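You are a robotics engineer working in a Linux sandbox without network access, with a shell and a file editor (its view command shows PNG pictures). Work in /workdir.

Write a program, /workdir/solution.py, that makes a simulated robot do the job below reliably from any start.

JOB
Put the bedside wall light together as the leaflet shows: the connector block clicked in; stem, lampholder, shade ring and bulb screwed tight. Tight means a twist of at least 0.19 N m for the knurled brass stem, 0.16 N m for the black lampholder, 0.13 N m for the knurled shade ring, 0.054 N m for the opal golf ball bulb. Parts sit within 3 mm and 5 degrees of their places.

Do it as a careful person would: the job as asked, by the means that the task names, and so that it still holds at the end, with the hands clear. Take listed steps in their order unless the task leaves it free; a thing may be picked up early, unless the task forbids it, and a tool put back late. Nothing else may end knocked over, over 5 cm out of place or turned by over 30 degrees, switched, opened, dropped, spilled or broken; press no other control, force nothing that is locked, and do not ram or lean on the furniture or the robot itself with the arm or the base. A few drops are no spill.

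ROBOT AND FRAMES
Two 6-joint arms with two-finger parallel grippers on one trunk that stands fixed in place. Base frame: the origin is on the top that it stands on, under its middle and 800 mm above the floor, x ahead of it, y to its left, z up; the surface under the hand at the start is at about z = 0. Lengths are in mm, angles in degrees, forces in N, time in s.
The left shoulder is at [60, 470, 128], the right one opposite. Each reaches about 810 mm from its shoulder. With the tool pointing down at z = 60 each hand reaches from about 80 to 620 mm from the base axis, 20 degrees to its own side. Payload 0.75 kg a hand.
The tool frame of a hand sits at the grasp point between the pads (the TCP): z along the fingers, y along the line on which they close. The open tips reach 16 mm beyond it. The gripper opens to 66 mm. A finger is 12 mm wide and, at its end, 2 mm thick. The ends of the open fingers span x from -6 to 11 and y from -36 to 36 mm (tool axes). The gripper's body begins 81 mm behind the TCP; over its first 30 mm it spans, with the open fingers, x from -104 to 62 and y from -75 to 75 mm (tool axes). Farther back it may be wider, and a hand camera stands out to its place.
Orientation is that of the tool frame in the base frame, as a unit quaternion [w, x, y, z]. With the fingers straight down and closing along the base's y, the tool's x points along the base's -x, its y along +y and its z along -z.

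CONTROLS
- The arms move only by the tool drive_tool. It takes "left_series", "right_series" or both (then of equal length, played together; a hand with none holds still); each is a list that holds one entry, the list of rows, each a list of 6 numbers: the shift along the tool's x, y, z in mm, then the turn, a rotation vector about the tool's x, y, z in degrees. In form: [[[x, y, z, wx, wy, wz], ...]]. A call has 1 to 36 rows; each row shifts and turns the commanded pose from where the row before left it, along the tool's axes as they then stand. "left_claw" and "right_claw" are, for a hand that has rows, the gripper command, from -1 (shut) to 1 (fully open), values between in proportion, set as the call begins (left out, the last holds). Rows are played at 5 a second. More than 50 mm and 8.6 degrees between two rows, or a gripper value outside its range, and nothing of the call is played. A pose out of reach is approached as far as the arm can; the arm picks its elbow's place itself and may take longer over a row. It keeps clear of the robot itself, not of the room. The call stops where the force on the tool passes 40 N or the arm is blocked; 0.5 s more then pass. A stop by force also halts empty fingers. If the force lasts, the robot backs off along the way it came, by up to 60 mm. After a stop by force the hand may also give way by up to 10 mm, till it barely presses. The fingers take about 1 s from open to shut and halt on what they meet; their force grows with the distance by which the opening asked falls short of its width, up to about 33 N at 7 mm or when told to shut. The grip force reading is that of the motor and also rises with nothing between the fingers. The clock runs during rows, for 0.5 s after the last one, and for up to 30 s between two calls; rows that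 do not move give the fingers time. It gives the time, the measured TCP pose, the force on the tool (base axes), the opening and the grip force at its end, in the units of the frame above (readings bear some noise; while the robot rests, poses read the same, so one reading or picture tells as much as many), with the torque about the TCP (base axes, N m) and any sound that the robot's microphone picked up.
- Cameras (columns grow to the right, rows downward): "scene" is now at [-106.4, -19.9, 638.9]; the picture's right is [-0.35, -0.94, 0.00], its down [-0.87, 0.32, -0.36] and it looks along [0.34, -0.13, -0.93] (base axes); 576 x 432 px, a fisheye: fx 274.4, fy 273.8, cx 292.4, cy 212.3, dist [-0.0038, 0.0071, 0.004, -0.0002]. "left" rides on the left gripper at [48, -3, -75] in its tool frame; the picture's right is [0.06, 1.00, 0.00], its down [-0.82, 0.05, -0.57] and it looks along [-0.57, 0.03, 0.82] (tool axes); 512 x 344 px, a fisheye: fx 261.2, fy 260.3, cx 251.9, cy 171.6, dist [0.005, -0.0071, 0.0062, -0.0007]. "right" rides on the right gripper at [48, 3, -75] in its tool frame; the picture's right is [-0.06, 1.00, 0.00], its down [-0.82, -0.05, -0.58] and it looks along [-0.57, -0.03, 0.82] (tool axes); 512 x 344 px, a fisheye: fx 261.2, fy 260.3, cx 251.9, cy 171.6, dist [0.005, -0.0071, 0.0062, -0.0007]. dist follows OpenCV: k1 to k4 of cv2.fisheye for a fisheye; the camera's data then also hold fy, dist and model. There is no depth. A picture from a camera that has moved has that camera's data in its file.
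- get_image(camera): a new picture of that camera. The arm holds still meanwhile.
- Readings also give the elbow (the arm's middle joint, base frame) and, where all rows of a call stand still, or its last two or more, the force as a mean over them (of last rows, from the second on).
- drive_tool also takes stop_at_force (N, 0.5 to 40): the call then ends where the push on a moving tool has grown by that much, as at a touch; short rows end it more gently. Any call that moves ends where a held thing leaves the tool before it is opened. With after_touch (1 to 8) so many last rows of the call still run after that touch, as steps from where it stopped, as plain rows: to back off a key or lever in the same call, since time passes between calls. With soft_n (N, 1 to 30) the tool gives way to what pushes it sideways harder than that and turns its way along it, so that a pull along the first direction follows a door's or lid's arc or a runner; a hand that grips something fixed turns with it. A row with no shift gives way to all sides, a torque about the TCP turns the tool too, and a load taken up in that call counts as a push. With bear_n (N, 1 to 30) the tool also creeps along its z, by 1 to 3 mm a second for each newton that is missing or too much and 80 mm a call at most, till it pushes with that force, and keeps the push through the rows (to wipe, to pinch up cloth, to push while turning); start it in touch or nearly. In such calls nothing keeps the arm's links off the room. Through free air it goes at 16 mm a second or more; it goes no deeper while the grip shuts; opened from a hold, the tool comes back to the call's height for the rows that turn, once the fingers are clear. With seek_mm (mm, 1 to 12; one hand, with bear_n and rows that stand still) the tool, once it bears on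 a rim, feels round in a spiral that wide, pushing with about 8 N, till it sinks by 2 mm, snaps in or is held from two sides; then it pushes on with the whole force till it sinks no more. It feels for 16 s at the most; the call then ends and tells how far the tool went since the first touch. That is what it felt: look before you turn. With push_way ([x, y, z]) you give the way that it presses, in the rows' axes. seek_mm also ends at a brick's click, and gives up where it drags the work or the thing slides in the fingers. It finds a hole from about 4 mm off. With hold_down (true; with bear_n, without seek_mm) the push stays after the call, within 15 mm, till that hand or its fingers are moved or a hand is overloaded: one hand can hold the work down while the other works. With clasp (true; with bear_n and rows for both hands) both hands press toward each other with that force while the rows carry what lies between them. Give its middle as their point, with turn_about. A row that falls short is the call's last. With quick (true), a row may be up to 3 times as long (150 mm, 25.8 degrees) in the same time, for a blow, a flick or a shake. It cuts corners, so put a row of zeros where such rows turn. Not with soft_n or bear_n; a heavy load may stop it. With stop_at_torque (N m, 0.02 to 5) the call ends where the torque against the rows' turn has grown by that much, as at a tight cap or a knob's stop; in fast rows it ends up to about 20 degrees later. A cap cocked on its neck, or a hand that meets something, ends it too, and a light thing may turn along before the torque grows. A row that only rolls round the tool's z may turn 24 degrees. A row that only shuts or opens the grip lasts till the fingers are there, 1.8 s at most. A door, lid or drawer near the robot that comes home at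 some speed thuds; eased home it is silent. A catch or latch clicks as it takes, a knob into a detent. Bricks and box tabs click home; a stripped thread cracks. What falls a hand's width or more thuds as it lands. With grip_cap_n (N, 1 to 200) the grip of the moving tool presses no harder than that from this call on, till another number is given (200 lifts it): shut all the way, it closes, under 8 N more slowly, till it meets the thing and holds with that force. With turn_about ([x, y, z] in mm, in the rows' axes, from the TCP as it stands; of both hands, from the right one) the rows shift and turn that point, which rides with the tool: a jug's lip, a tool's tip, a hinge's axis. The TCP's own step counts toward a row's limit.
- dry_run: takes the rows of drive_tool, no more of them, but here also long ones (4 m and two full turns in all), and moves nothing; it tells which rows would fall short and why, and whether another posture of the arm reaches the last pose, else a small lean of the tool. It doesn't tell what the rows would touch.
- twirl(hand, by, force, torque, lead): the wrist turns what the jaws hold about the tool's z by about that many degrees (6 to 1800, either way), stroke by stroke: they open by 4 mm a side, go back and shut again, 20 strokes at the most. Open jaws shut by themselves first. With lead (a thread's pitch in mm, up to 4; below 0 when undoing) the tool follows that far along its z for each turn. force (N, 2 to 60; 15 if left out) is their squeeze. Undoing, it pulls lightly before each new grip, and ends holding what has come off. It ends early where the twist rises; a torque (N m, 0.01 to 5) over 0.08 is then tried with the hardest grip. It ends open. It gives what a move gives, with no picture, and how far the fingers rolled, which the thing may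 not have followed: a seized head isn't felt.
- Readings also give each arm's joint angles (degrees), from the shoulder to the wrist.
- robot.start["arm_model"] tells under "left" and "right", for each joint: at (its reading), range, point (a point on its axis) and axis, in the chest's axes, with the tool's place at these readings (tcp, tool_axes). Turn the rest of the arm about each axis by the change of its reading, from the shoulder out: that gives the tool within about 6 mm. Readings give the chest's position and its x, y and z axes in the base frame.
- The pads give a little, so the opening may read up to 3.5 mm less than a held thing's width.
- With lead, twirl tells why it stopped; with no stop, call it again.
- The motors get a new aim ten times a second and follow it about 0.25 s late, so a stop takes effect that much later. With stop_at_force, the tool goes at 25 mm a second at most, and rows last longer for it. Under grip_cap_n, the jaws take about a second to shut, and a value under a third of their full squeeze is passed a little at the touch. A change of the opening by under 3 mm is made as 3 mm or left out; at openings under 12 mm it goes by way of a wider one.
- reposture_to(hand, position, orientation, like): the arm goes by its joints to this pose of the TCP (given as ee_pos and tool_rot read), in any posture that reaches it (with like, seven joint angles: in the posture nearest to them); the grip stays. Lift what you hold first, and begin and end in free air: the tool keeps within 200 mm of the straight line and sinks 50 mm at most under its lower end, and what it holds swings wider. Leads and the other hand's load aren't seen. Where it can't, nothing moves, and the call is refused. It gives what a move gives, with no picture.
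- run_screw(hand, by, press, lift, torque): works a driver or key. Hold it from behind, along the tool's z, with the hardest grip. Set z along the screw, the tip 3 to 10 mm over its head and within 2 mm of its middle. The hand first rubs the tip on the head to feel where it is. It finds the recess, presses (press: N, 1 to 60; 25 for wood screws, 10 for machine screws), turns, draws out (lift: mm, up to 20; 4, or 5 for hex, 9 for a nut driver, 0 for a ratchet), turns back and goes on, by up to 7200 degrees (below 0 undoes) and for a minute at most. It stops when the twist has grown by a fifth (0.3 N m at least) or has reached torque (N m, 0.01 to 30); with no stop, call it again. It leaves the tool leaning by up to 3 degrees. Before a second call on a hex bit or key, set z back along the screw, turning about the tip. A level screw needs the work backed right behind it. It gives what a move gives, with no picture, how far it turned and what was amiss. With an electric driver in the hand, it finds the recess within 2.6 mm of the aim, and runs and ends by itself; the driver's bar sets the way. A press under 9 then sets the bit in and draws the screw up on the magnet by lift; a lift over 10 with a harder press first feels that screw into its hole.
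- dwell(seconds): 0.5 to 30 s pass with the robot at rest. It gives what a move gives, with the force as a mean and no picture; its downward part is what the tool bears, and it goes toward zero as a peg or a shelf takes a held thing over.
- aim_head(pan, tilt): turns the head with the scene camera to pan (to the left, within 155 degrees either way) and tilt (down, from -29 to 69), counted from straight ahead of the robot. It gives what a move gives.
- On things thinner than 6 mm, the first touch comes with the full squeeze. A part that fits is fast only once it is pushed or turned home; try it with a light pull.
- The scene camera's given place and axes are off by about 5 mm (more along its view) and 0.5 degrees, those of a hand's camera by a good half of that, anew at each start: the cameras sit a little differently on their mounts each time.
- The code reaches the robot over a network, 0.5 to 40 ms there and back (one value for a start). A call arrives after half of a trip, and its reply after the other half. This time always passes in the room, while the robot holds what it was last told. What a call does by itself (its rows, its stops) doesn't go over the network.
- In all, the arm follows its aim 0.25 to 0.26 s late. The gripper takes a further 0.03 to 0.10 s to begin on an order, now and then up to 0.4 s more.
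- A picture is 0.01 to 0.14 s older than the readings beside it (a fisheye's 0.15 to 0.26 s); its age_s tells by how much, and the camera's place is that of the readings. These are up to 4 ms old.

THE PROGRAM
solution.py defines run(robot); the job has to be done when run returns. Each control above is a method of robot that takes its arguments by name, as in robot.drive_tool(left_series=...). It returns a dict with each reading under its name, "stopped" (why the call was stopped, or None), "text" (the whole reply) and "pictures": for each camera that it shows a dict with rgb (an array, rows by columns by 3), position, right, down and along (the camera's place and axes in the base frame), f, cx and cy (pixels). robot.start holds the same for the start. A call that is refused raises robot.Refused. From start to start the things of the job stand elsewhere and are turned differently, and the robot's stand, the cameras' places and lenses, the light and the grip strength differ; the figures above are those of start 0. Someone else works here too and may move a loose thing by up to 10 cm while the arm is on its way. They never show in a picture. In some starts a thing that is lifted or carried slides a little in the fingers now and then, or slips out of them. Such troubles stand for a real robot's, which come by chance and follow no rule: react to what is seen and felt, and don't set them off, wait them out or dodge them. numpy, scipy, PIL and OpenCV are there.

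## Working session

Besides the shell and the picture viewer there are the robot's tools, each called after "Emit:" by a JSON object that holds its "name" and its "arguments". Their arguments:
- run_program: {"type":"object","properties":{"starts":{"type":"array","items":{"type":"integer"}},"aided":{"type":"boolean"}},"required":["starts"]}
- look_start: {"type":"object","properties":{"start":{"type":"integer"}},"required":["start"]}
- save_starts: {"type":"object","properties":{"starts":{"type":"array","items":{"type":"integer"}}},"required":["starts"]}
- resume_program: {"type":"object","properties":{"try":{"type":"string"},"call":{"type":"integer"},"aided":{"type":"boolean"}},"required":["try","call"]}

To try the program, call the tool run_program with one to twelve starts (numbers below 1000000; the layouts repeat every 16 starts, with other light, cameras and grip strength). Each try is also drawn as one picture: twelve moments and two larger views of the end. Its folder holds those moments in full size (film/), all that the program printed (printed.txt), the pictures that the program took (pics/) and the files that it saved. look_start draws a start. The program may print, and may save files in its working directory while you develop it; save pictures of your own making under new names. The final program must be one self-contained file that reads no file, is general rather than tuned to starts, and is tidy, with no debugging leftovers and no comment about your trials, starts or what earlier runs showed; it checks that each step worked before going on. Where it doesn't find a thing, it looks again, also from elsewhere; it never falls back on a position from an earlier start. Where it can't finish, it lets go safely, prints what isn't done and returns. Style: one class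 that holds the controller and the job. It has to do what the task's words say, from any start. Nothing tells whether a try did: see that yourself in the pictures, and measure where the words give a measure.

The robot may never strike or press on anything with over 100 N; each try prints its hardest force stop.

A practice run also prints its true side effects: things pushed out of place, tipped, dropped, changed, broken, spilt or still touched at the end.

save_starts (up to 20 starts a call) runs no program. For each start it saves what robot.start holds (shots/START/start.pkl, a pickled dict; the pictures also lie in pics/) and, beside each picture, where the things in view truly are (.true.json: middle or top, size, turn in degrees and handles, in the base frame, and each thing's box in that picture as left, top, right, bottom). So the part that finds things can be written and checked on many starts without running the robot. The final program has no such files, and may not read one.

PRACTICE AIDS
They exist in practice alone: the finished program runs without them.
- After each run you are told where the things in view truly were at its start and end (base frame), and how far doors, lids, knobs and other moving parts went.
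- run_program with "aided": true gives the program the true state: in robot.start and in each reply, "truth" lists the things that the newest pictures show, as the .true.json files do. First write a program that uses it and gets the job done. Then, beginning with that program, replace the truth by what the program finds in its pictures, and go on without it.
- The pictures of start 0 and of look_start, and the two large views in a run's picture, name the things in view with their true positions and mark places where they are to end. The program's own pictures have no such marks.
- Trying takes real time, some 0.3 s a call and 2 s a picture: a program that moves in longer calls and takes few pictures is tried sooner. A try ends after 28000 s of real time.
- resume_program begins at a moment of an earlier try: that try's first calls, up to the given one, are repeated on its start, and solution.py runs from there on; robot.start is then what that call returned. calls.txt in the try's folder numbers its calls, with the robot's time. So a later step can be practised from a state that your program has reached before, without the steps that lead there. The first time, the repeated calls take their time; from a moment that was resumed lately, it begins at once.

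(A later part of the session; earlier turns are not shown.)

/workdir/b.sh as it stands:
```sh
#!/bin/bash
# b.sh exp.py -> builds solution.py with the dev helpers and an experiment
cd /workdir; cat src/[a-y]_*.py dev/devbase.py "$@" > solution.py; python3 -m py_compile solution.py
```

```bash
cd /workdir && cat src/a_geom.py src/c_arm.py src/z_run.py; awk 'length>120{print FILENAME": "FNR}' src/*.py
```

```text
from itertools import islice, product
from types import SimpleNamespace as Record

import cv2
import numpy as np
from scipy.spatial.distance import cdist
from scipy.spatial.transform import Rotation

# ---------------------------------------------------------------- geometry

UP = np.array([0., 0., 1.])


def altered(record, **changes):
    return Record(**{**vars(record), **changes})


def rot(vector):
    """Rotation matrix of a rotation vector in degrees."""
    return cv2.Rodrigues(np.radians(np.asarray(vector, float)))[0]


def rot_vector(matrix):
    return Rotation.from_matrix(matrix).as_rotvec(degrees=True)


def unit(v):
    v = np.asarray(v, float)
    return v / (np.linalg.norm(v, axis=-1, keepdims=True) + 1e-12)


def pose(p=(0, 0, 0), R=np.eye(3)):
    T = np.eye(4)
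    T[:3, :3], T[:3, 3] = R, p
    return T


def shift(x=0., y=0., z=0.):
    return pose((x, y, z))


def turn(x=0., y=0., z=0.):
    return pose(R=rot((x, y, z)))


def twist(v):
    """Pose of a six-vector: a shift and a rotation vector."""
    return pose(v[:3], rot(v[3:6]))


def untwist(T):
    return np.r_[T[:3, 3], rot_vector(T[:3, :3])]


def inv(T):
    return pose(-T[:3, :3].T @ T[:3, 3], T[:3, :3].T)


def apply(T, points):
    return np.asarray(points, float) @ T[:3, :3].T + T[:3, 3]


def nearest_rotation(M):
    u, _, v = np.linalg.svd(M)
    return u @ v


def wrap(angle, period=360.):
    return (angle + period / 2) % period - period / 2


def heading(v):
    return np.degrees(np.arctan2(v[1], v[0]))


def angle_between(a, b):
    return np.degrees(np.arccos(np.clip(unit(a) @ unit(b), -1, 1)))


def swing(a, b):
    """The least rotation that takes direction a to direction b."""
    axis = np.cross(a, b)
    if np.linalg.norm(axis) < 1e-9:
        axis = np.cross(a, (0.6, 0.8, 0.))
    return rot(unit(axis) * angle_between(a, b))

# -------------------------------------------------------------------- arms

JOINTS = [0, 1, 3, 4, 5, 6]

# What the readings of an arm leave out: its joints' offsets, its camera's place on the
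# hand, its base's place at the bench, and the flex of its shoulder and elbow.
FAULTS = np.array([.5, .5, .8, 2.5, 2.5, 4., 3., 3., 3., .3, .3, .3, 8., 8., 3., .4, .4, 1., .5, .7])

# The joints' stiffness in N m per degree.
STIFFNESS = np.array([.7, 3.6, 3.6, .18, .55, .2])


def read_pose(reading, hand):
    w, x, y, z = reading[hand + '_tool_rot']
    return pose(reading[hand + '_ee_pos'], Rotation.from_quat([x, y, z, w]).as_matrix())


def make_arm(start, hand):
    """The measures of an arm: a waist, a shoulder, an elbow and a wrist of three joints."""
    model = start['arm_model'][hand]
    at, points = np.array(model['at'])[JOINTS], np.array(model['point'])[JOINTS]
    upper = points[2] - points[1]
    sense = np.sign(model['axis'][0][2])
    outward = rot((0, 0, sense * at[0]))[:, 0]
    tool = read_pose(start, hand)
    arm = Record(hand=hand, side=np.sign(points[1, 1]), sense=sense, limits=np.array(model['range'])[JOINTS],
                 shoulder=points[1] + start['chest position'], upper=np.linalg.norm(upper),
                 crank=np.degrees(np.arctan2(upper @ outward, upper[2])) - at[1],
                 fore=np.linalg.norm(points[4] - points[2]), length=np.linalg.norm(model['tcp'] - points[4]),
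                 mount=inv(tool) @ develop(start['pictures'][hand]).given, base=np.eye(4),
                 faults=0 * FAULTS, doubt=np.diag(FAULTS ** 2), prior=(0 * FAULTS, np.diag(FAULTS ** -2)),
                 command=np.array(start[hand + '_joint angles'])[JOINTS], sightings=[], sighted=False,
                 parked=False, held=None, grip=None, width=0.)
    arm.home = backward(arm, pose((0, 280 * arm.side, 235), rot((0, 0, -107 * arm.side)) @ DOWN))
    return arm


def forward(arm, q):
    """The tool's pose at these joint angles, and the places of the elbow and the wrist."""
    waist = rot((0, 0, arm.sense * q[0]))
    elbow = arm.shoulder + arm.upper * waist @ rot((0, q[1] + arm.crank, 0))[:, 2]
    fore = waist @ rot((0, q[1] + q[2], 0))
    wrist = elbow + arm.fore * fore[:, 2]
    R = fore @ rot((0, 0, arm.sense * q[3])) @ rot((0, q[4], 0)) @ rot((0, 0, arm.sense * q[5]))
    return pose(wrist + arm.length * R[:, 2], R), elbow, wrist


def backward(arm, T):
    """The joint angles for a pose of the tool, elbow up; the arm stretches toward what it can't reach."""
    wrist = T[:3, 3] - arm.length * T[:3, 2] - arm.shoulder
    span = np.linalg.norm(wrist)
    bend = np.arccos(np.clip((span ** 2 - arm.upper ** 2 - arm.fore ** 2) / (2 * arm.upper * arm.fore), -1, 1))
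    lean = np.arctan2(np.hypot(wrist[0], wrist[1]), wrist[2])
    lean -= np.arctan2(arm.fore * np.sin(bend), arm.upper + arm.fore * np.cos(bend))
    R = (rot((0, 0, heading(wrist))) @ rot((0, np.degrees(lean + bend), 0))).T @ T[:3, :3]
    return np.array([arm.sense * heading(wrist), np.degrees(lean) - arm.crank, np.degrees(bend) + arm.crank,
                     arm.sense * heading(R[:, 2]), np.degrees(np.arccos(np.clip(R[2, 2], -1, 1))),
                     arm.sense * heading((-R[2, 0], R[2, 1]))])


def slack(arm, q):
    """By how many degrees a posture keeps off the joints' limits, the arm's own foot and its singular postures."""
    out = np.hypot(*(forward(arm, q)[0][:2, 3] - arm.shoulder[:2]))
    return min(np.min(q - arm.limits[:, 0]), np.min(arm.limits[:, 1] - q), (out - 105) / 5,
               q[1] + 52, q[2] - 24, 150 - q[2], q[4] - 14)


def limited(arm, q):
    return np.clip(q, arm.limits[:, 0] + 1.5, arm.limits[:, 1] - 1.5)


def joint_slopes(arm, q):
    T = inv(forward(arm, q)[0])
    return np.array([untwist(T @ forward(arm, q + d)[0]) for d in .01 * np.eye(6)]).T * 100


def read_joints(arm, reading):
    """The joint angles, from both of the rounded readings that tell them."""
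    q = np.array(reading[arm.hand + '_joint angles'])[JOINTS]
    weights = np.array([8, 8, 8, 15, 15, 15])
    A = np.vstack([joint_slopes(arm, q) * weights[:, None], 20 * np.eye(6)])
    miss = untwist(inv(forward(arm, q)[0]) @ read_pose(reading, arm.hand))
    return q + np.linalg.lstsq(A, np.r_[miss * weights, np.zeros(6)], rcond=None)[0]


def burden(arm, q):
    """The weight's torque on the shoulder and on the elbow, each about 1 with the arm well out."""
    upper, fore = np.sin(np.radians([q[1] + arm.crank, q[1] + q[2]]))
    return .75 * upper + .48 * fore, fore


def joint_faults(arm, q, faults):
    return faults[:6] + np.r_[0, faults[18:] * (np.array(burden(arm, q)) - .9), 0, 0, 0]


def true_base(arm, faults):
    return twist(faults[12:18]) @ arm.base


def true_tool(arm, q, faults=None):
    """Where the tool truly is, in the bench's frame, when the motors read q."""
    faults = arm.faults if faults is None else faults
    return true_base(arm, faults) @ forward(arm, q + joint_faults(arm, q, faults))[0]


def true_mount(arm, faults=None):
    return arm.mount @ twist((arm.faults if faults is None else faults)[6:12])


def motor_angles(arm, T):
    """What the motors read when the tool truly is at T in the bench's frame."""
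    q = backward(arm, inv(true_base(arm, arm.faults)) @ T)
    return q - joint_faults(arm, q, arm.faults)


def camera_slopes(arm, q):
    """The hand camera's pose, and how it changes with each of the arm's faults."""
    poses = [true_tool(arm, q, f) @ true_mount(arm, f)
             for f in arm.faults + np.vstack([0 * FAULTS, .01 * np.eye(len(FAULTS))])]
    change = inv(poses[0]) @ np.array(poses[1:])
    return poses[0], 100 * np.vstack([change[:, :3, 3].T, np.degrees(change[:, [2, 0, 1], [1, 2, 0]]).T])


def calibrate(arm):
    """Fits the arm's faults to what its pictures have shown of the lamp."""
    for _ in range(2):
        normal, pull = arm.prior[1], arm.prior[1] @ arm.prior[0]
        for sighting in arm.sightings:
            camera, slopes = camera_slopes(arm, sighting.q)
            normal = normal + slopes.T @ sighting.weight @ slopes
            pull = pull + slopes.T @ sighting.weight @ (untwist(inv(camera) @ sighting.camera) + slopes @ arm.faults)
        arm.doubt = np.linalg.inv(normal)
        arm.faults = arm.doubt @ pull


def unsureness(arm, q, doubt):
    """By how much the lamp may lie off where the hand's camera expects it."""
    camera, slopes = camera_slopes(arm, q)
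    lever = np.hstack([np.eye(3), np.radians(np.cross(np.eye(3), apply(inv(camera), PLATE_TOP * UP))).T]) @ slopes
    return np.sqrt(np.linalg.eigvalsh(lever @ doubt @ lever.T)[-1])


def shove(by):
    """The doubt about an arm's faults that comes of the lamp being pushed by some millimetres."""
    play = np.zeros(len(FAULTS))
    play[[12, 13, 17]] = by, by, .4 * by
    return np.diag(play ** 2)


def loosen(arm, by):
    """Allows for the lamp having been pushed since the arm last saw it."""
    arm.doubt = arm.doubt + shove(by)
    arm.prior, arm.sightings, arm.sighted = (arm.faults, np.linalg.inv(arm.doubt)), [], False


def blurred(weight, scatter):
    """The weight of a measurement that has this scatter besides."""
    return np.linalg.solve(np.eye(6) + weight * np.square(scatter), weight)


def lag(arm, q, ways):
    """By how much each joint trails its command when it has last turned these ways."""
    shoulder, elbow = burden(arm, q)
    sag = np.array([0, 1.2 * shoulder, .25 * elbow, 0, 0, 0])
    friction = np.array([.18, .45 + .6 * abs(shoulder), .35, .15, .15, .2])
    return sag - friction * ways


def play_of(arm, q, command):
    """How hard each joint is pulled against its friction, from -1 to 1."""
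    rest = lag(arm, q, 0)
    return np.clip((q - command - rest) / (lag(arm, q, 1) - rest), -1, 1)


def paced(arm, path, speed, ease=True):
    """Joint angles for each row along a path; at speed 1 a row is 30 mm or 5.4 degrees long."""
    fine = [path[0]]
    for a, b in zip(path, path[1:]):
        fine += list(np.linspace(a, b, int(np.abs(b - a).max() / 2) + 2)[1:])
    tools = [forward(arm, q)[0] for q in fine]
    steps = np.array([untwist(inv(a) @ b) for a, b in zip(tools, tools[1:])])
    lengths = np.max([np.linalg.norm(steps[:, :3], axis=1) / 30, np.linalg.norm(steps[:, 3:], axis=1) / 5.4,
                      np.abs(np.diff(fine, axis=0)).max(1) / 7], axis=0)
    run = np.r_[0, np.cumsum(lengths / speed + 1e-9)]
    rows = np.ones(int(run[-1]) + 1)
    if ease and run[-1] > .3:
        rows = np.r_[.4, np.ones(int(run[-1])), .5, .2]
    at = np.cumsum(rows) / rows.sum() * run[-1]
    return list(np.array([np.interp(at, run, column) for column in np.transpose(fine)]).T)


def line(arm, a, b):
    """Joint angles along the straight way between two true poses of the tool."""
    change = untwist(inv(a) @ b)
    count = int(max(np.linalg.norm(change[:3]) / 12, np.linalg.norm(change[3:]) / 5)) + 1
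    return [motor_angles(arm, a @ twist(change * (i + 1) / count)) for i in range(count)]


def run(robot):
    Fitter(robot).work()
```

```bash
cd /workdir && timeout 560 python3 dev/dry.py 100 6 2>&1 | tail -20
```

```text
100 ok L10 move shade ring [ -43. -157.   17.] t0 shadR 1s minang (32, 'shade ring') [] []
101 ok L11 move shade ring [-122.  -62.   17.] t0 shadL 1s minang (36, 'shade ring') [] []
102 ok L12 drop shade ring [ -33. -128.   17.] t0 shadR 1s minang (30, 'shade ring') [] []
103 ok L13 drop shade ring [ -54. -120.   34.] t90 shadL> shadL 5s minang (30, 'shade ring') [] []
104 ok L14 move shade ring [-122. -165.   17.] t0 shadR 1s minang (32, 'shade ring') [] []
105 ok L0 move bulb [ 104. -258.   30.] t74 bulbR 3s minang (45, 'bulb') [] []
```

```bash
cd /workdir && ./b.sh
```

```text
(no output)
```

Emit:
{"name": "run_program", "arguments": {"starts": [96,97,98,99,100,101,102,103,104,105], "aided": true}}

```text
start 96: the program ran to its end; ended at 1237 s after 574 calls; force stops 0; side effects: none; picture: runs/037_start96/film.png
truly, at the start (base frame, mm): brass wall light cover middle [245.0, 200.0, 25.0], turned -90.0 degrees; brass lampholder cup middle [325.0, 123.0, 20.0], turned -23.0 degrees; enamel dish shade middle [305.0, -205.0, 25.0], turned -90.0 degrees; lever connector block middle [151.0, 187.0, 19.0], turned -117.0 degrees; knurled brass stem middle [154.0, 0.0, 25.0], turned -1.0 degrees; black lampholder middle [361.0, 205.0, 31.0], turned 139.0 degrees; knurled shade ring middle [261.0, -323.0, 19.0], turned -8.0 degrees; opal golf ball bulb middle [370.0, -323.0, 30.0], turned 170.0 degrees; arbor press ram middle [475.0, -330.0, 190.0], slid to -0.0 (shut 0.0, open 40.0); fluted dowel middle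 [475.0, -330.0, 82.0], slid to 0.0 (shut 0.0, open 25.0); arbor press lever middle [525.0, -378.0, 308.0], turned to -0.0 degrees (shut 0.0, open 100.0); dowel joint block middle [475.0, -330.0, 50.0], turned -90.0 degrees; oak wall light pattress middle [260.0, -10.0, 40.0], turned -90.0 degrees; wall kit board middle [260.0, -10.0, 14.0], turned -90.0 degrees; bedside wall light leaflet middle [524.0, 12.0, 133.0], turned -90.0 degrees; glue gun switch middle [250.0, -620.0, 149.0], turned to -8.0 degrees (shut -8.0, open 8.0)
truly, at the end (base frame, mm): brass wall light cover middle [262.0, -10.0, 43.0], turned -90.0 degrees; brass lampholder cup middle [262.0, -9.0, 104.0], turned -47.0 degrees; enamel dish shade middle [262.0, -9.0, 132.0], turned 84.0 degrees; knurled brass stem middle [261.0, -9.0, 83.0], turned 0.0 degrees; black lampholder middle [261.0, -9.0, 124.0], turned -43.0 degrees; knurled shade ring middle [261.0, -9.0, 129.0], turned -180.0 degrees; opal golf ball bulb middle [261.0, -9.0, 169.0], turned -38.0 degrees; drill driver chuck middle [337.0, 410.0, 208.0], turned to -0.0 degrees (shut 0.0, open 360.0); glue gun switch middle [250.0, -620.0, 149.0], turned to -8.0 degrees (shut -8.0, open 8.0); glue gun trigger middle [241.0, -604.0, 85.0], slid to -0.0 (shut 0.0, open 12.0); oak wall light pattress middle [261.0, -9.0, 40.0], turned -90.0 degrees; wall kit board middle [260.0, -10.0, 14.0], turned -90.0 degrees
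truly, parts that move: arbor press ram slides from 0 (shut) to 40 (open) mm: -0 at the start, -0 to -0 on the way, -0 at the end; fluted dowel slides from 0 (shut) to 25 (open) mm: 0 at the start, 0 to 0 on the way, 0 at the end; arbor press lever turns from 0 (shut) to 100 (open) degrees: -0 at the start, -0 to -0 on the way, -0 at the end; glue gun switch turns from -8 (shut) to 8 (open) degrees: -8 at the start, -8 to -8 on the way, -8 at the end; drill driver chuck turns from 0 (shut) to 360 (open) degrees: -0 at the start, -0 to -0 on the way, -0 at the end; drill driver battery release button slides from 0 (shut) to 4 (open) mm: -0 at the start, -0 to -0 on the way, -0 at the end; glue gun trigger slides from 0 (shut) to 12 (open) mm: -0 at the start, -0 to -0 on the way, -0 at the end; laser level switch turns from -8 (shut) to 8 (open) degrees: -8 at the start, -8 to -8 on the way, -8 at the end
connector block: fitted
brass cover: fitted
stem: fitted
cup: fitted
lampholder: fitted
shade: fitted
shade ring: fitted
bulb: fitted
The wall light is put together.

start 97: the program ran to its end; ended at 1517 s after 725 calls; force stops 0; side effects: none; picture: runs/037_start97/film.png
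truly, at the start (base frame, mm): brass wall light cover middle [295.0, 150.0, 25.0], turned -90.0 degrees; brass lampholder cup middle [414.0, -69.0, 20.0], turned -148.0 degrees; enamel dish shade middle [355.0, -255.0, 25.0], turned -90.0 degrees; lever connector block middle [237.0, 212.0, 19.0], turned 155.0 degrees; knurled brass stem middle [236.0, 155.0, 25.0], turned 102.0 degrees; black lampholder middle [414.0, 156.0, 31.0], turned -85.0 degrees; knurled shade ring middle [228.0, -149.0, 19.0], turned -91.0 degrees; opal golf ball bulb middle [317.0, -378.0, 30.0], turned -152.0 degrees; arbor press ram middle [525.0, -380.0, 190.0], slid to -0.0 (shut 0.0, open 40.0); arbor press lever middle [575.0, -428.0, 308.0], turned to -0.0 degrees (shut 0.0, open 100.0); fluted dowel middle [525.0, -380.0, 82.0], slid to 0.0 (shut 0.0, open 25.0); glue gun switch middle [300.0, -670.0, 149.0], turned to -8.0 degrees (shut -8.0, open 8.0); drill driver chuck middle [387.0, 360.0, 208.0], turned to -0.0 degrees (shut 0.0, open 360.0); dowel joint block middle [525.0, -380.0, 50.0], turned -90.0 degrees; glue gun trigger middle [291.0, -654.0, 85.0], slid to -0.0 (shut 0.0, open 12.0); glue gun middle [286.0, -646.0, 73.0], turned -150.0 degrees
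truly, at the end (base frame, mm): brass wall light cover middle [311.0, -58.0, 43.0], turned -90.0 degrees; enamel dish shade middle [310.0, -60.0, 132.0], turned -113.0 degrees; knurled brass stem middle [310.0, -59.0, 83.0], turned 175.0 degrees; black lampholder middle [310.0, -59.0, 124.0], turned -29.0 degrees; knurled shade ring middle [310.0, -59.0, 129.0], turned -153.0 degrees; opal golf ball bulb middle [310.0, -59.0, 169.0], turned -136.0 degrees; drill driver chuck middle [387.0, 360.0, 208.0], turned to -0.0 degrees (shut 0.0, open 360.0); opened caulk cartridge middle [309.0, 447.0, 29.0], turned -94.0 degrees; oak wall light pattress middle [310.0, -59.0, 40.0], turned -89.0 degrees; wall kit board middle [310.0, -59.0, 14.0], turned -90.0 degrees
truly, parts that move: arbor press ram slides from 0 (shut) to 40 (open) mm: -0 at the start, -0 to -0 on the way, -0 at the end; arbor press lever turns from 0 (shut) to 100 (open) degrees: -0 at the start, -0 to -0 on the way, -0 at the end; fluted dowel slides from 0 (shut) to 25 (open) mm: 0 at the start, 0 to 0 on the way, 0 at the end; glue gun switch turns from -8 (shut) to 8 (open) degrees: -8 at the start, -8 to -8 on the way, -8 at the end; drill driver chuck turns from 0 (shut) to 360 (open) degrees: -0 at the start, -0 to -0 on the way, -0 at the end; glue gun trigger slides from 0 (shut) to 12 (open) mm: -0 at the start, -0 to -0 on the way, -0 at the end; drill driver trigger slides from 0 (shut) to 8 (open) mm: -0 at the start, -0 to -0 on the way, -0 at the end; laser level switch turns from -8 (shut) to 8 (open) degrees: -8 at the start, -8 to -8 on the way, -8 at the end
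connector block: fitted
brass cover: it slipped out of the fingers
brass cover: it slipped out of the fingers
brass cover: fitted
stem: fitted
cup: fitted
lampholder: fitted
shade: it slipped out of the fingers
shade: fitted
shade ring: fitted
bulb: fitted
The wall light is put together.

start 98: the program ran to its end; ended at 1405 s after 634 calls; force stops 0; side effects: none; picture: runs/037_start98/film.png
truly, at the start (base frame, mm): brass wall light cover middle [295.0, 150.0, 25.0], turned -90.0 degrees; brass lampholder cup middle [398.0, 4.0, 20.0], turned -92.0 degrees; enamel dish shade middle [355.0, -255.0, 25.0], turned -90.0 degrees; lever connector block middle [211.0, -12.0, 19.0], turned 98.0 degrees; knurled brass stem middle [219.0, 193.0, 25.0], turned -166.0 degrees; black lampholder middle [425.0, 195.0, 31.0], turned 27.0 degrees; knurled shade ring middle [238.0, -213.0, 19.0], turned -166.0 degrees; opal golf ball bulb middle [411.0, -391.0, 30.0], turned 53.0 degrees; arbor press ram middle [525.0, -380.0, 190.0], slid to -0.0 (shut 0.0, open 40.0); drill driver chuck middle [387.0, 360.0, 208.0], turned to -0.0 degrees (shut 0.0, open 360.0); oak wall light pattress middle [310.0, -60.0, 40.0], turned -90.0 degrees; fluted dowel middle [525.0, -380.0, 82.0], slid to 0.0 (shut 0.0, open 25.0); wall kit board middle [310.0, -60.0, 14.0], turned -90.0 degrees; dowel joint block middle [525.0, -380.0, 50.0], turned -90.0 degrees; arbor press lever middle [575.0, -428.0, 308.0], turned to -0.0 degrees (shut 0.0, open 100.0); drill driver direction switch middle [512.0, 356.0, 175.0], slid to 0.0 (shut 0.0, open 8.0)
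truly, at the end (base frame, mm): brass wall light cover middle [309.0, -62.0, 43.0], turned 89.0 degrees; brass lampholder cup middle [309.0, -62.0, 104.0], turned 161.0 degrees; enamel dish shade middle [310.0, -62.0, 132.0], turned 82.0 degrees; knurled brass stem middle [309.0, -61.0, 83.0], turned -33.0 degrees; black lampholder middle [309.0, -61.0, 124.0], turned 164.0 degrees; knurled shade ring middle [309.0, -61.0, 129.0], turned 33.0 degrees; opal golf ball bulb middle [309.0, -61.0, 169.0], turned -136.0 degrees; drill driver chuck middle [387.0, 360.0, 208.0], turned to -0.0 degrees (shut 0.0, open 360.0); oak wall light pattress middle [309.0, -61.0, 40.0], turned -90.0 degrees; wall kit board middle [310.0, -60.0, 14.0], turned -90.0 degrees
truly, parts that move: arbor press ram slides from 0 (shut) to 40 (open) mm: -0 at the start, -0 to -0 on the way, -0 at the end; drill driver chuck turns from 0 (shut) to 360 (open) degrees: -0 at the start, -0 to -0 on the way, -0 at the end; fluted dowel slides from 0 (shut) to 25 (open) mm: 0 at the start, 0 to 0 on the way, 0 at the end; arbor press lever turns from 0 (shut) to 100 (open) degrees: -0 at the start, -0 to -0 on the way, -0 at the end; drill driver direction switch slides from 0 (shut) to 8 (open) mm: 0 at the start, 0 to 0 on the way, 0 at the end; drill driver battery release button slides from 0 (shut) to 4 (open) mm: -0 at the start, -0 to -0 on the way, -0 at the end; glue gun switch turns from -8 (shut) to 8 (open) degrees: -8 at the start, -8 to -8 on the way, -8 at the end; glue gun trigger slides from 0 (shut) to 12 (open) mm: -0 at the start, -0 to -0 on the way, -0 at the end
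connector block: fitted
brass cover: fitted
stem: fitted
cup: fitted
lampholder: the fingers met something
lampholder: fitted
shade: fitted
shade ring: fitted
bulb: fitted
The wall light is put together.

start 99: the program ran to its end; ended at 641 s after 330 calls; force stops 0; side effects: none; picture: runs/037_start99/film.png
truly, at the start (base frame, mm): brass wall light cover middle [257.0, 160.0, 25.0], turned 98.0 degrees; brass lampholder cup middle [335.0, 150.0, 20.0], turned -90.0 degrees; enamel dish shade middle [305.0, -205.0, 25.0], turned -90.0 degrees; lever connector block middle [172.0, 269.0, 19.0], turned -147.0 degrees; knurled brass stem middle [189.0, 205.0, 25.0], turned 11.0 degrees; black lampholder middle [357.0, 209.0, 31.0], turned -57.0 degrees; knurled shade ring middle [180.0, -170.0, 19.0], turned -90.0 degrees; opal golf ball bulb middle [395.0, -330.0, 35.0], turned 123.0 degrees; arbor press ram middle [475.0, -330.0, 190.0], slid to -0.0 (shut 0.0, open 40.0); oak wall light pattress middle [260.0, -10.0, 40.0], turned -90.0 degrees; wall kit board middle [260.0, -10.0, 14.0], turned -90.0 degrees; bedside wall light leaflet middle [536.0, -14.0, 133.0], turned -92.0 degrees; fluted dowel middle [475.0, -330.0, 82.0], slid to 0.0 (shut 0.0, open 25.0); dowel joint block middle [475.0, -330.0, 50.0], turned -90.0 degrees; drill driver chuck middle [337.0, 410.0, 208.0], turned to -0.0 degrees (shut 0.0, open 360.0); laser level switch middle [540.0, 300.0, 88.0], turned to -8.0 degrees (shut -8.0, open 8.0)
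truly, at the end (base frame, mm): brass wall light cover middle [261.0, -12.0, 43.0], turned 90.0 degrees; brass lampholder cup middle [335.0, 150.0, 20.0], turned -90.0 degrees; enamel dish shade middle [305.0, -205.0, 25.0], turned -90.0 degrees; knurled brass stem middle [266.0, -44.0, 69.0], turned 12.0 degrees; black lampholder middle [357.0, 209.0, 31.0], turned -57.0 degrees; knurled shade ring middle [180.0, -170.0, 19.0], turned -90.0 degrees; opal golf ball bulb middle [395.0, -330.0, 35.0], turned 123.0 degrees; drill driver chuck middle [337.0, 410.0, 208.0], turned to -0.0 degrees (shut 0.0, open 360.0); glue gun switch middle [250.0, -620.0, 149.0], turned to -8.0 degrees (shut -8.0, open 8.0); glue gun trigger middle [241.0, -604.0, 85.0], slid to -0.0 (shut 0.0, open 12.0); oak wall light pattress middle [260.0, -11.0, 40.0], turned -90.0 degrees; wall kit board middle [260.0, -10.0, 14.0], turned -90.0 degrees; glue gun middle [236.0, -596.0, 73.0], turned -150.0 degrees
truly, parts that move: arbor press ram slides from 0 (shut) to 40 (open) mm: -0 at the start, -0 to -0 on the way, -0 at the end; fluted dowel slides from 0 (shut) to 25 (open) mm: 0 at the start, 0 to 0 on the way, 0 at the end; drill driver chuck turns from 0 (shut) to 360 (open) degrees: -0 at the start, -0 to -0 on the way, -0 at the end; laser level switch turns from -8 (shut) to 8 (open) degrees: -8 at the start, -8 to -8 on the way, -8 at the end; drill driver trigger slides from 0 (shut) to 8 (open) mm: -0 at the start, -0 to -0 on the way, -0 at the end; drill driver direction switch slides from 0 (shut) to 8 (open) mm: 0 at the start, 0 to 0 on the way, 0 at the end; drill driver battery release button slides from 0 (shut) to 4 (open) mm: -0 at the start, -0 to -0 on the way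, -0 at the end; glue gun trigger slides from 0 (shut) to 12 (open) mm: -0 at the start, -0 to -0 on the way, -0 at the end
connector block: fitted
brass cover: fitted
stem: it is no longer on its thread
stem: it is nowhere to be seen
stem: it is nowhere to be seen
stem: it is nowhere to be seen
stem: it is nowhere to be seen
Stopped: dev: too many setbacks.
Not done: stem, cup, lampholder, shade, shade ring, bulb.

start 100: the program ran to its end; ended at 1303 s after 626 calls; force stops 0; side effects: none; picture: runs/037_start100/film.png
truly, at the start (base frame, mm): brass wall light cover middle [268.0, 207.0, 25.0], turned 162.0 degrees; brass lampholder cup middle [364.0, -47.0, 20.0], turned 162.0 degrees; enamel dish shade middle [305.0, -205.0, 25.0], turned -90.0 degrees; lever connector block middle [176.0, 15.0, 19.0], turned 170.0 degrees; knurled brass stem middle [175.0, 225.0, 40.0], turned -90.0 degrees; black lampholder middle [266.0, 98.0, 31.0], turned -25.0 degrees; knurled shade ring middle [143.0, -162.0, 19.0], turned 24.0 degrees; opal golf ball bulb middle [393.0, -331.0, 36.0], turned -165.0 degrees; oak wall light pattress middle [260.0, -10.0, 40.0], turned -90.0 degrees; bedside wall light leaflet middle [528.0, 4.0, 133.0], turned -87.0 degrees; wall kit board middle [260.0, -10.0, 14.0], turned -90.0 degrees; drill driver chuck middle [337.0, 410.0, 208.0], turned to -0.0 degrees (shut 0.0, open 360.0); arbor press ram middle [475.0, -330.0, 190.0], slid to -0.0 (shut 0.0, open 40.0); drill driver trigger middle [432.0, 410.0, 160.0], slid to -0.0 (shut 0.0, open 8.0); drill driver direction switch middle [462.0, 406.0, 175.0], slid to 0.0 (shut 0.0, open 8.0); drill driver middle [445.0, 410.0, 144.0], turned 90.0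 degrees
truly, at the end (base frame, mm): brass wall light cover middle [261.0, -12.0, 43.0], turned 90.0 degrees; enamel dish shade middle [259.0, -12.0, 132.0], turned 111.0 degrees; knurled brass stem middle [260.0, -11.0, 83.0], turned 59.0 degrees; black lampholder middle [260.0, -11.0, 124.0], turned -86.0 degrees; knurled shade ring middle [260.0, -11.0, 129.0], turned 159.0 degrees; opal golf ball bulb middle [260.0, -11.0, 169.0], turned -62.0 degrees; drill driver chuck middle [337.0, 410.0, 208.0], turned to -0.0 degrees (shut 0.0, open 360.0); oak wall light pattress middle [260.0, -11.0, 40.0], turned -90.0 degrees; wall kit board middle [260.0, -11.0, 14.0], turned -90.0 degrees; glue gun switch middle [250.0, -620.0, 149.0], turned to -8.0 degrees (shut -8.0, open 8.0); glue gun trigger middle [241.0, -604.0, 85.0], slid to -0.0 (shut 0.0, open 12.0); drill driver trigger middle [432.0, 410.0, 160.0], slid to -0.0 (shut 0.0, open 8.0)
truly, parts that move: drill driver chuck turns from 0 (shut) to 360 (open) degrees: -0 at the start, -0 to -0 on the way, -0 at the end; arbor press ram slides from 0 (shut) to 40 (open) mm: -0 at the start, -0 to -0 on the way, -0 at the end; drill driver trigger slides from 0 (shut) to 8 (open) mm: -0 at the start, -0 to -0 on the way, -0 at the end; drill driver direction switch slides from 0 (shut) to 8 (open) mm: 0 at the start, 0 to 0 on the way, 0 at the end; drill driver battery release button slides from 0 (shut) to 4 (open) mm: -0 at the start, -0 to -0 on the way, -0 at the end; arbor press lever turns from 0 (shut) to 100 (open) degrees: -0 at the start, -0 to -0 on the way, -0 at the end; glue gun switch turns from -8 (shut) to 8 (open) degrees: -8 at the start, -8 to -8 on the way, -8 at the end; laser level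 switch turns from -8 (shut) to 8 (open) degrees: -8 at the start, -8 to -8 on the way, -8 at the end
connector block: fitted
brass cover: fitted
stem: fitted
cup: fitted
lampholder: fitted
shade: it has been moved
shade: fitted
shade ring: fitted
bulb: fitted
The wall light is put together.

start 101: the program ran to its end; ended at 1359 s after 649 calls; force stops 0; side effects: none; picture: runs/037_start101/film.png
truly, at the start (base frame, mm): brass wall light cover middle [306.0, 285.0, 25.0], turned -84.0 degrees; brass lampholder cup middle [377.0, 217.0, 20.0], turned -7.0 degrees; enamel dish shade middle [355.0, -105.0, 25.0], turned -90.0 degrees; lever connector block middle [206.0, 187.0, 19.0], turned -164.0 degrees; knurled brass stem middle [229.0, 271.0, 25.0], turned 144.0 degrees; black lampholder middle [429.0, 350.0, 31.0], turned 45.0 degrees; knurled shade ring middle [230.0, -70.0, 19.0], turned -90.0 degrees; opal golf ball bulb middle [444.0, -395.0, 18.0], turned 140.0 degrees; oak wall light pattress middle [310.0, 90.0, 40.0], turned -90.0 degrees; wall kit board middle [310.0, 90.0, 14.0], turned -90.0 degrees; arbor press ram middle [525.0, -230.0, 190.0], slid to -0.0 (shut 0.0, open 40.0); bedside wall light leaflet middle [563.0, 88.0, 133.0], turned -89.0 degrees; fluted dowel middle [525.0, -230.0, 82.0], slid to 0.0 (shut 0.0, open 25.0); drill driver chuck middle [387.0, 510.0, 208.0], turned to -0.0 degrees (shut 0.0, open 360.0); dowel joint block middle [525.0, -230.0, 50.0], turned -90.0 degrees; arbor press lever middle [575.0, -278.0, 308.0], turned to -0.0 degrees (shut 0.0, open 100.0)
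truly, at the end (base frame, mm): brass wall light cover middle [310.0, 90.0, 43.0], turned -90.0 degrees; brass lampholder cup middle [311.0, 90.0, 104.0], turned -28.0 degrees; enamel dish shade middle [311.0, 90.0, 132.0], turned -23.0 degrees; knurled brass stem middle [310.0, 90.0, 83.0], turned 23.0 degrees; black lampholder middle [310.0, 90.0, 124.0], turned -177.0 degrees; knurled shade ring middle [310.0, 90.0, 129.0], turned 78.0 degrees; opal golf ball bulb middle [310.0, 90.0, 169.0], turned 51.0 degrees; glue gun switch middle [300.0, -520.0, 149.0], turned to -8.0 degrees (shut -8.0, open 8.0); glue gun trigger middle [291.0, -504.0, 85.0], slid to -0.0 (shut 0.0, open 12.0); glue gun middle [286.0, -496.0, 73.0], turned -150.0 degrees; oak wall light pattress middle [310.0, 90.0, 40.0], turned -91.0 degrees; wall kit board middle [310.0, 89.0, 14.0], turned -90.0 degrees
truly, parts that move: arbor press ram slides from 0 (shut) to 40 (open) mm: -0 at the start, -0 to -0 on the way, -0 at the end; fluted dowel slides from 0 (shut) to 25 (open) mm: 0 at the start, 0 to 0 on the way, 0 at the end; drill driver chuck turns from 0 (shut) to 360 (open) degrees: -0 at the start, -0 to -0 on the way, -0 at the end; arbor press lever turns from 0 (shut) to 100 (open) degrees: -0 at the start, -0 to -0 on the way, -0 at the end; drill driver trigger slides from 0 (shut) to 8 (open) mm: -0 at the start, -0 to -0 on the way, -0 at the end; glue gun trigger slides from 0 (shut) to 12 (open) mm: -0 at the start, -0 to -0 on the way, -0 at the end; glue gun switch turns from -8 (shut) to 8 (open) degrees: -8 at the start, -8 to -8 on the way, -8 at the end; laser level switch turns from -8 (shut) to 8 (open) degrees: -8 at the start, -8 to -8 on the way, -8 at the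 end
connector block: fitted
brass cover: fitted
stem: fitted
cup: fitted
lampholder: fitted
shade: fitted
shade ring: fitted
bulb: fitted
The wall light is put together.

start 102: the program ran to its end; ended at 1487 s after 692 calls; force stops 0; side effects: none; picture: runs/037_start102/film.png
truly, at the start (base frame, mm): brass wall light cover middle [245.0, 200.0, 25.0], turned -90.0 degrees; brass lampholder cup middle [367.0, 92.0, 20.0], turned 90.0 degrees; enamel dish shade middle [305.0, -205.0, 25.0], turned -90.0 degrees; lever connector block middle [158.0, 21.0, 19.0], turned 0.0 degrees; knurled brass stem middle [184.0, -33.0, 25.0], turned -107.0 degrees; black lampholder middle [324.0, 199.0, 31.0], turned -129.0 degrees; knurled shade ring middle [116.0, -153.0, 17.0], turned -110.0 degrees; opal golf ball bulb middle [390.0, -374.0, 35.0], turned 145.0 degrees; arbor press ram middle [475.0, -330.0, 190.0], slid to -0.0 (shut 0.0, open 40.0); fluted dowel middle [475.0, -330.0, 82.0], slid to 0.0 (shut 0.0, open 25.0); arbor press lever middle [525.0, -378.0, 308.0], turned to -0.0 degrees (shut 0.0, open 100.0); dowel joint block middle [475.0, -330.0, 50.0], turned -90.0 degrees; oak wall light pattress middle [260.0, -10.0, 40.0], turned -90.0 degrees; wall kit board middle [260.0, -10.0, 14.0], turned -90.0 degrees; bedside wall light leaflet middle [528.0, -26.0, 133.0], turned -88.0 degrees; drill driver chuck middle [337.0, 410.0, 208.0], turned to -0.0 degrees (shut 0.0, open 360.0)
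truly, at the end (base frame, mm): brass wall light cover middle [259.0, -11.0, 43.0], turned -90.0 degrees; enamel dish shade middle [259.0, -11.0, 132.0], turned 97.0 degrees; knurled brass stem middle [259.0, -10.0, 83.0], turned 42.0 degrees; black lampholder middle [259.0, -10.0, 124.0], turned 18.0 degrees; knurled shade ring middle [259.0, -10.0, 129.0], turned -87.0 degrees; opal golf ball bulb middle [259.0, -10.0, 169.0], turned -152.0 degrees; drill driver chuck middle [337.0, 410.0, 208.0], turned to -0.0 degrees (shut 0.0, open 360.0); oak wall light pattress middle [259.0, -10.0, 40.0], turned -90.0 degrees; wall kit board middle [260.0, -11.0, 14.0], turned -90.0 degrees; glue gun switch middle [250.0, -620.0, 149.0], turned to -8.0 degrees (shut -8.0, open 8.0); drill driver trigger middle [432.0, 410.0, 160.0], slid to -0.0 (shut 0.0, open 8.0)
truly, parts that move: arbor press ram slides from 0 (shut) to 40 (open) mm: -0 at the start, -0 to -0 on the way, -0 at the end; fluted dowel slides from 0 (shut) to 25 (open) mm: 0 at the start, 0 to 0 on the way, 0 at the end; arbor press lever turns from 0 (shut) to 100 (open) degrees: -0 at the start, -0 to -0 on the way, -0 at the end; drill driver chuck turns from 0 (shut) to 360 (open) degrees: -0 at the start, -0 to -0 on the way, -0 at the end; drill driver trigger slides from 0 (shut) to 8 (open) mm: -0 at the start, -0 to -0 on the way, -0 at the end; glue gun switch turns from -8 (shut) to 8 (open) degrees: -8 at the start, -8 to -8 on the way, -8 at the end; spare battery release button slides from 0 (shut) to 4 (open) mm: -0 at the start, -0 to -0 on the way, -0 at the end; laser level switch turns from -8 (shut) to 8 (open) degrees: -8 at the start, -8 to -8 on the way, -8 at the end
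connector block: fitted
brass cover: fitted
stem: it is no longer on its thread
stem: it has been moved
stem: fitted
cup: fitted
lampholder: fitted
shade: fitted
shade ring: fitted
bulb: fitted
The wall light is put together.

start 103: the program ran to its end; ended at 1287 s after 614 calls; force stops 0; side effects: none; picture: runs/037_start103/film.png
truly, at the start (base frame, mm): brass wall light cover middle [253.0, 237.0, 25.0], turned -75.0 degrees; brass lampholder cup middle [253.0, 114.0, 20.0], turned 41.0 degrees; enamel dish shade middle [305.0, -205.0, 25.0], turned -90.0 degrees; lever connector block middle [183.0, -55.0, 19.0], turned 6.0 degrees; knurled brass stem middle [162.0, 205.0, 25.0], turned 67.0 degrees; black lampholder middle [345.0, -57.0, 31.0], turned -65.0 degrees; knurled shade ring middle [114.0, -157.0, 16.0], turned -120.0 degrees; opal golf ball bulb middle [292.0, -316.0, 30.0], turned 56.0 degrees; drill driver chuck middle [337.0, 410.0, 208.0], turned to -0.0 degrees (shut 0.0, open 360.0); arbor press ram middle [475.0, -330.0, 190.0], slid to -0.0 (shut 0.0, open 40.0); oak wall light pattress middle [260.0, -10.0, 40.0], turned -90.0 degrees; wall kit board middle [260.0, -10.0, 14.0], turned -90.0 degrees; drill driver trigger middle [432.0, 410.0, 160.0], slid to -0.0 (shut 0.0, open 8.0); drill driver direction switch middle [462.0, 406.0, 175.0], slid to 0.0 (shut 0.0, open 8.0); bedside wall light leaflet middle [535.0, -6.0, 133.0], turned -89.0 degrees; drill driver middle [445.0, 410.0, 144.0], turned 90.0 degrees
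truly, at the end (base frame, mm): brass wall light cover middle [260.0, -12.0, 43.0], turned -91.0 degrees; enamel dish shade middle [260.0, -12.0, 132.0], turned -27.0 degrees; knurled brass stem middle [259.0, -11.0, 83.0], turned -147.0 degrees; black lampholder middle [259.0, -11.0, 124.0], turned -61.0 degrees; knurled shade ring middle [259.0, -11.0, 129.0], turned -89.0 degrees; opal golf ball bulb middle [259.0, -11.0, 169.0], turned -29.0 degrees; drill driver chuck middle [337.0, 410.0, 208.0], turned to -0.0 degrees (shut 0.0, open 360.0); oak wall light pattress middle [259.0, -11.0, 40.0], turned -91.0 degrees; glue gun switch middle [250.0, -620.0, 149.0], turned to -8.0 degrees (shut -8.0, open 8.0); glue gun trigger middle [241.0, -604.0, 85.0], slid to -0.0 (shut 0.0, open 12.0); wall kit board middle [259.0, -11.0, 14.0], turned -90.0 degrees
truly, parts that move: drill driver chuck turns from 0 (shut) to 360 (open) degrees: -0 at the start, -0 to -0 on the way, -0 at the end; arbor press ram slides from 0 (shut) to 40 (open) mm: -0 at the start, -0 to -0 on the way, -0 at the end; drill driver trigger slides from 0 (shut) to 8 (open) mm: -0 at the start, -0 to -0 on the way, -0 at the end; drill driver direction switch slides from 0 (shut) to 8 (open) mm: 0 at the start, 0 to 0 on the way, 0 at the end; drill driver battery release button slides from 0 (shut) to 4 (open) mm: -0 at the start, -0 to -0 on the way, -0 at the end; glue gun switch turns from -8 (shut) to 8 (open) degrees: -8 at the start, -8 to -8 on the way, -8 at the end; arbor press lever turns from 0 (shut) to 100 (open) degrees: -0 at the start, -0 to -0 on the way, -0 at the end; laser level switch turns from -8 (shut) to 8 (open) degrees: -8 at the start, -8 to -8 on the way, -8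 at the end
connector block: fitted
brass cover: fitted
stem: fitted
cup: fitted
lampholder: fitted
shade: fitted
shade ring: fitted
bulb: fitted
The wall light is put together.

start 104: the program ran to its end; ended at 1356 s after 644 calls; force stops 0; side effects: none; picture: runs/037_start104/film.png
truly, at the start (base frame, mm): brass wall light cover middle [295.0, 250.0, 25.0], turned -90.0 degrees; brass lampholder cup middle [410.0, 58.0, 20.0], turned -89.0 degrees; enamel dish shade middle [355.0, -155.0, 25.0], turned -90.0 degrees; lever connector block middle [210.0, 223.0, 19.0], turned 25.0 degrees; knurled brass stem middle [237.0, 84.0, 25.0], turned -155.0 degrees; black lampholder middle [371.0, 278.0, 31.0], turned 139.0 degrees; knurled shade ring middle [196.0, -111.0, 19.0], turned 37.0 degrees; opal golf ball bulb middle [310.0, -319.0, 27.0], turned -150.0 degrees; oak wall light pattress middle [310.0, 40.0, 40.0], turned -90.0 degrees; wall kit board middle [310.0, 40.0, 14.0], turned -90.0 degrees; bedside wall light leaflet middle [568.0, 58.0, 133.0], turned -90.0 degrees; arbor press ram middle [525.0, -280.0, 190.0], slid to -0.0 (shut 0.0, open 40.0); drill driver chuck middle [387.0, 460.0, 208.0], turned to -0.0 degrees (shut 0.0, open 360.0); fluted dowel middle [525.0, -280.0, 82.0], slid to 0.0 (shut 0.0, open 25.0); drill driver trigger middle [482.0, 460.0, 160.0], slid to -0.0 (shut 0.0, open 8.0); dowel joint block middle [525.0, -280.0, 50.0], turned -90.0 degrees
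truly, at the end (base frame, mm): brass wall light cover middle [311.0, 40.0, 43.0], turned 89.0 degrees; enamel dish shade middle [310.0, 39.0, 132.0], turned 51.0 degrees; knurled brass stem middle [310.0, 40.0, 83.0], turned 1.0 degrees; black lampholder middle [310.0, 40.0, 124.0], turned -78.0 degrees; knurled shade ring middle [310.0, 40.0, 129.0], turned -20.0 degrees; opal golf ball bulb middle [310.0, 40.0, 169.0], turned -148.0 degrees; glue gun switch middle [300.0, -570.0, 149.0], turned to -8.0 degrees (shut -8.0, open 8.0); glue gun trigger middle [291.0, -554.0, 85.0], slid to -0.0 (shut 0.0, open 12.0); drill driver chuck middle [387.0, 460.0, 208.0], turned to -0.0 degrees (shut 0.0, open 360.0); glue gun middle [286.0, -546.0, 73.0], turned -150.0 degrees
truly, parts that move: arbor press ram slides from 0 (shut) to 40 (open) mm: -0 at the start, -0 to -0 on the way, -0 at the end; drill driver chuck turns from 0 (shut) to 360 (open) degrees: -0 at the start, -0 to -0 on the way, -0 at the end; fluted dowel slides from 0 (shut) to 25 (open) mm: 0 at the start, 0 to 0 on the way, 0 at the end; drill driver trigger slides from 0 (shut) to 8 (open) mm: -0 at the start, -0 to -0 on the way, -0 at the end; glue gun switch turns from -8 (shut) to 8 (open) degrees: -8 at the start, -8 to -8 on the way, -8 at the end; glue gun trigger slides from 0 (shut) to 12 (open) mm: -0 at the start, -0 to -0 on the way, -0 at the end; drill driver direction switch slides from 0 (shut) to 8 (open) mm: 0 at the start, 0 to 0 on the way, 0 at the end; drill driver battery release button slides from 0 (shut) to 4 (open) mm: -0 at the start, -0 to -0 on the way, -0 at the end
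connector block: fitted
brass cover: fitted
stem: fitted
cup: fitted
lampholder: fitted
shade: fitted
shade ring: fitted
bulb: fitted
The wall light is put together.

start 105: the program ran to its end; ended at 1371 s after 694 calls; force stops 0; side effects: none; picture: runs/037_start105/film.png
truly, at the start (base frame, mm): brass wall light cover middle [350.0, 190.0, 25.0], turned 8.0 degrees; brass lampholder cup middle [408.0, 73.0, 20.0], turned -44.0 degrees; enamel dish shade middle [355.0, -155.0, 25.0], turned -90.0 degrees; lever connector block middle [236.0, 67.0, 19.0], turned 140.0 degrees; knurled brass stem middle [236.0, 136.0, 25.0], turned 37.0 degrees; black lampholder middle [427.0, 260.0, 31.0], turned -97.0 degrees; knurled shade ring middle [193.0, -110.0, 19.0], turned -123.0 degrees; opal golf ball bulb middle [325.0, -298.0, 35.0], turned -171.0 degrees; oak wall light pattress middle [310.0, 40.0, 40.0], turned -90.0 degrees; wall kit board middle [310.0, 40.0, 14.0], turned -90.0 degrees; drill driver chuck middle [387.0, 460.0, 208.0], turned to -0.0 degrees (shut 0.0, open 360.0); arbor press ram middle [525.0, -280.0, 190.0], slid to -0.0 (shut 0.0, open 40.0); bedside wall light leaflet middle [566.0, 49.0, 133.0], turned -90.0 degrees; drill driver trigger middle [482.0, 460.0, 160.0], slid to -0.0 (shut 0.0, open 8.0); drill driver middle [495.0, 460.0, 144.0], turned 90.0 degrees; laser level switch middle [590.0, 350.0, 88.0], turned to -8.0 degrees (shut -8.0, open 8.0)
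truly, at the end (base frame, mm): brass wall light cover middle [311.0, 42.0, 43.0], turned -90.0 degrees; enamel dish shade middle [311.0, 41.0, 132.0], turned 52.0 degrees; knurled brass stem middle [310.0, 41.0, 83.0], turned -26.0 degrees; black lampholder middle [310.0, 41.0, 124.0], turned -32.0 degrees; knurled shade ring middle [310.0, 41.0, 129.0], turned -179.0 degrees; opal golf ball bulb middle [310.0, 41.0, 169.0], turned -61.0 degrees; glue gun switch middle [300.0, -570.0, 149.0], turned to -8.0 degrees (shut -8.0, open 8.0); drill driver chuck middle [387.0, 460.0, 208.0], turned to -0.0 degrees (shut 0.0, open 360.0); oak wall light pattress middle [310.0, 41.0, 40.0], turned -90.0 degrees; wall kit board middle [310.0, 40.0, 14.0], turned -90.0 degrees
truly, parts that move: drill driver chuck turns from 0 (shut) to 360 (open) degrees: -0 at the start, -0 to -0 on the way, -0 at the end; arbor press ram slides from 0 (shut) to 40 (open) mm: -0 at the start, -0 to -0 on the way, -0 at the end; drill driver trigger slides from 0 (shut) to 8 (open) mm: -0 at the start, -0 to -0 on the way, -0 at the end; laser level switch turns from -8 (shut) to 8 (open) degrees: -8 at the start, -8 to -8 on the way, -8 at the end; drill driver battery release button slides from 0 (shut) to 4 (open) mm: -0 at the start, -0 to -0 on the way, -0 at the end; glue gun switch turns from -8 (shut) to 8 (open) degrees: -8 at the start, -8 to -8 on the way, -8 at the end; glue gun trigger slides from 0 (shut) to 12 (open) mm: -0 at the start, -0 to -0 on the way, -0 at the end; arbor press lever turns from 0 (shut) to 100 (open) degrees: -0 at the start, -0 to -0 on the way, -0 at the end
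connector block: fitted
brass cover: fitted
stem: fitted
cup: fitted
lampholder: fitted
shade: fitted
shade ring: fitted
bulb: fitted
The wall light is put together.
```

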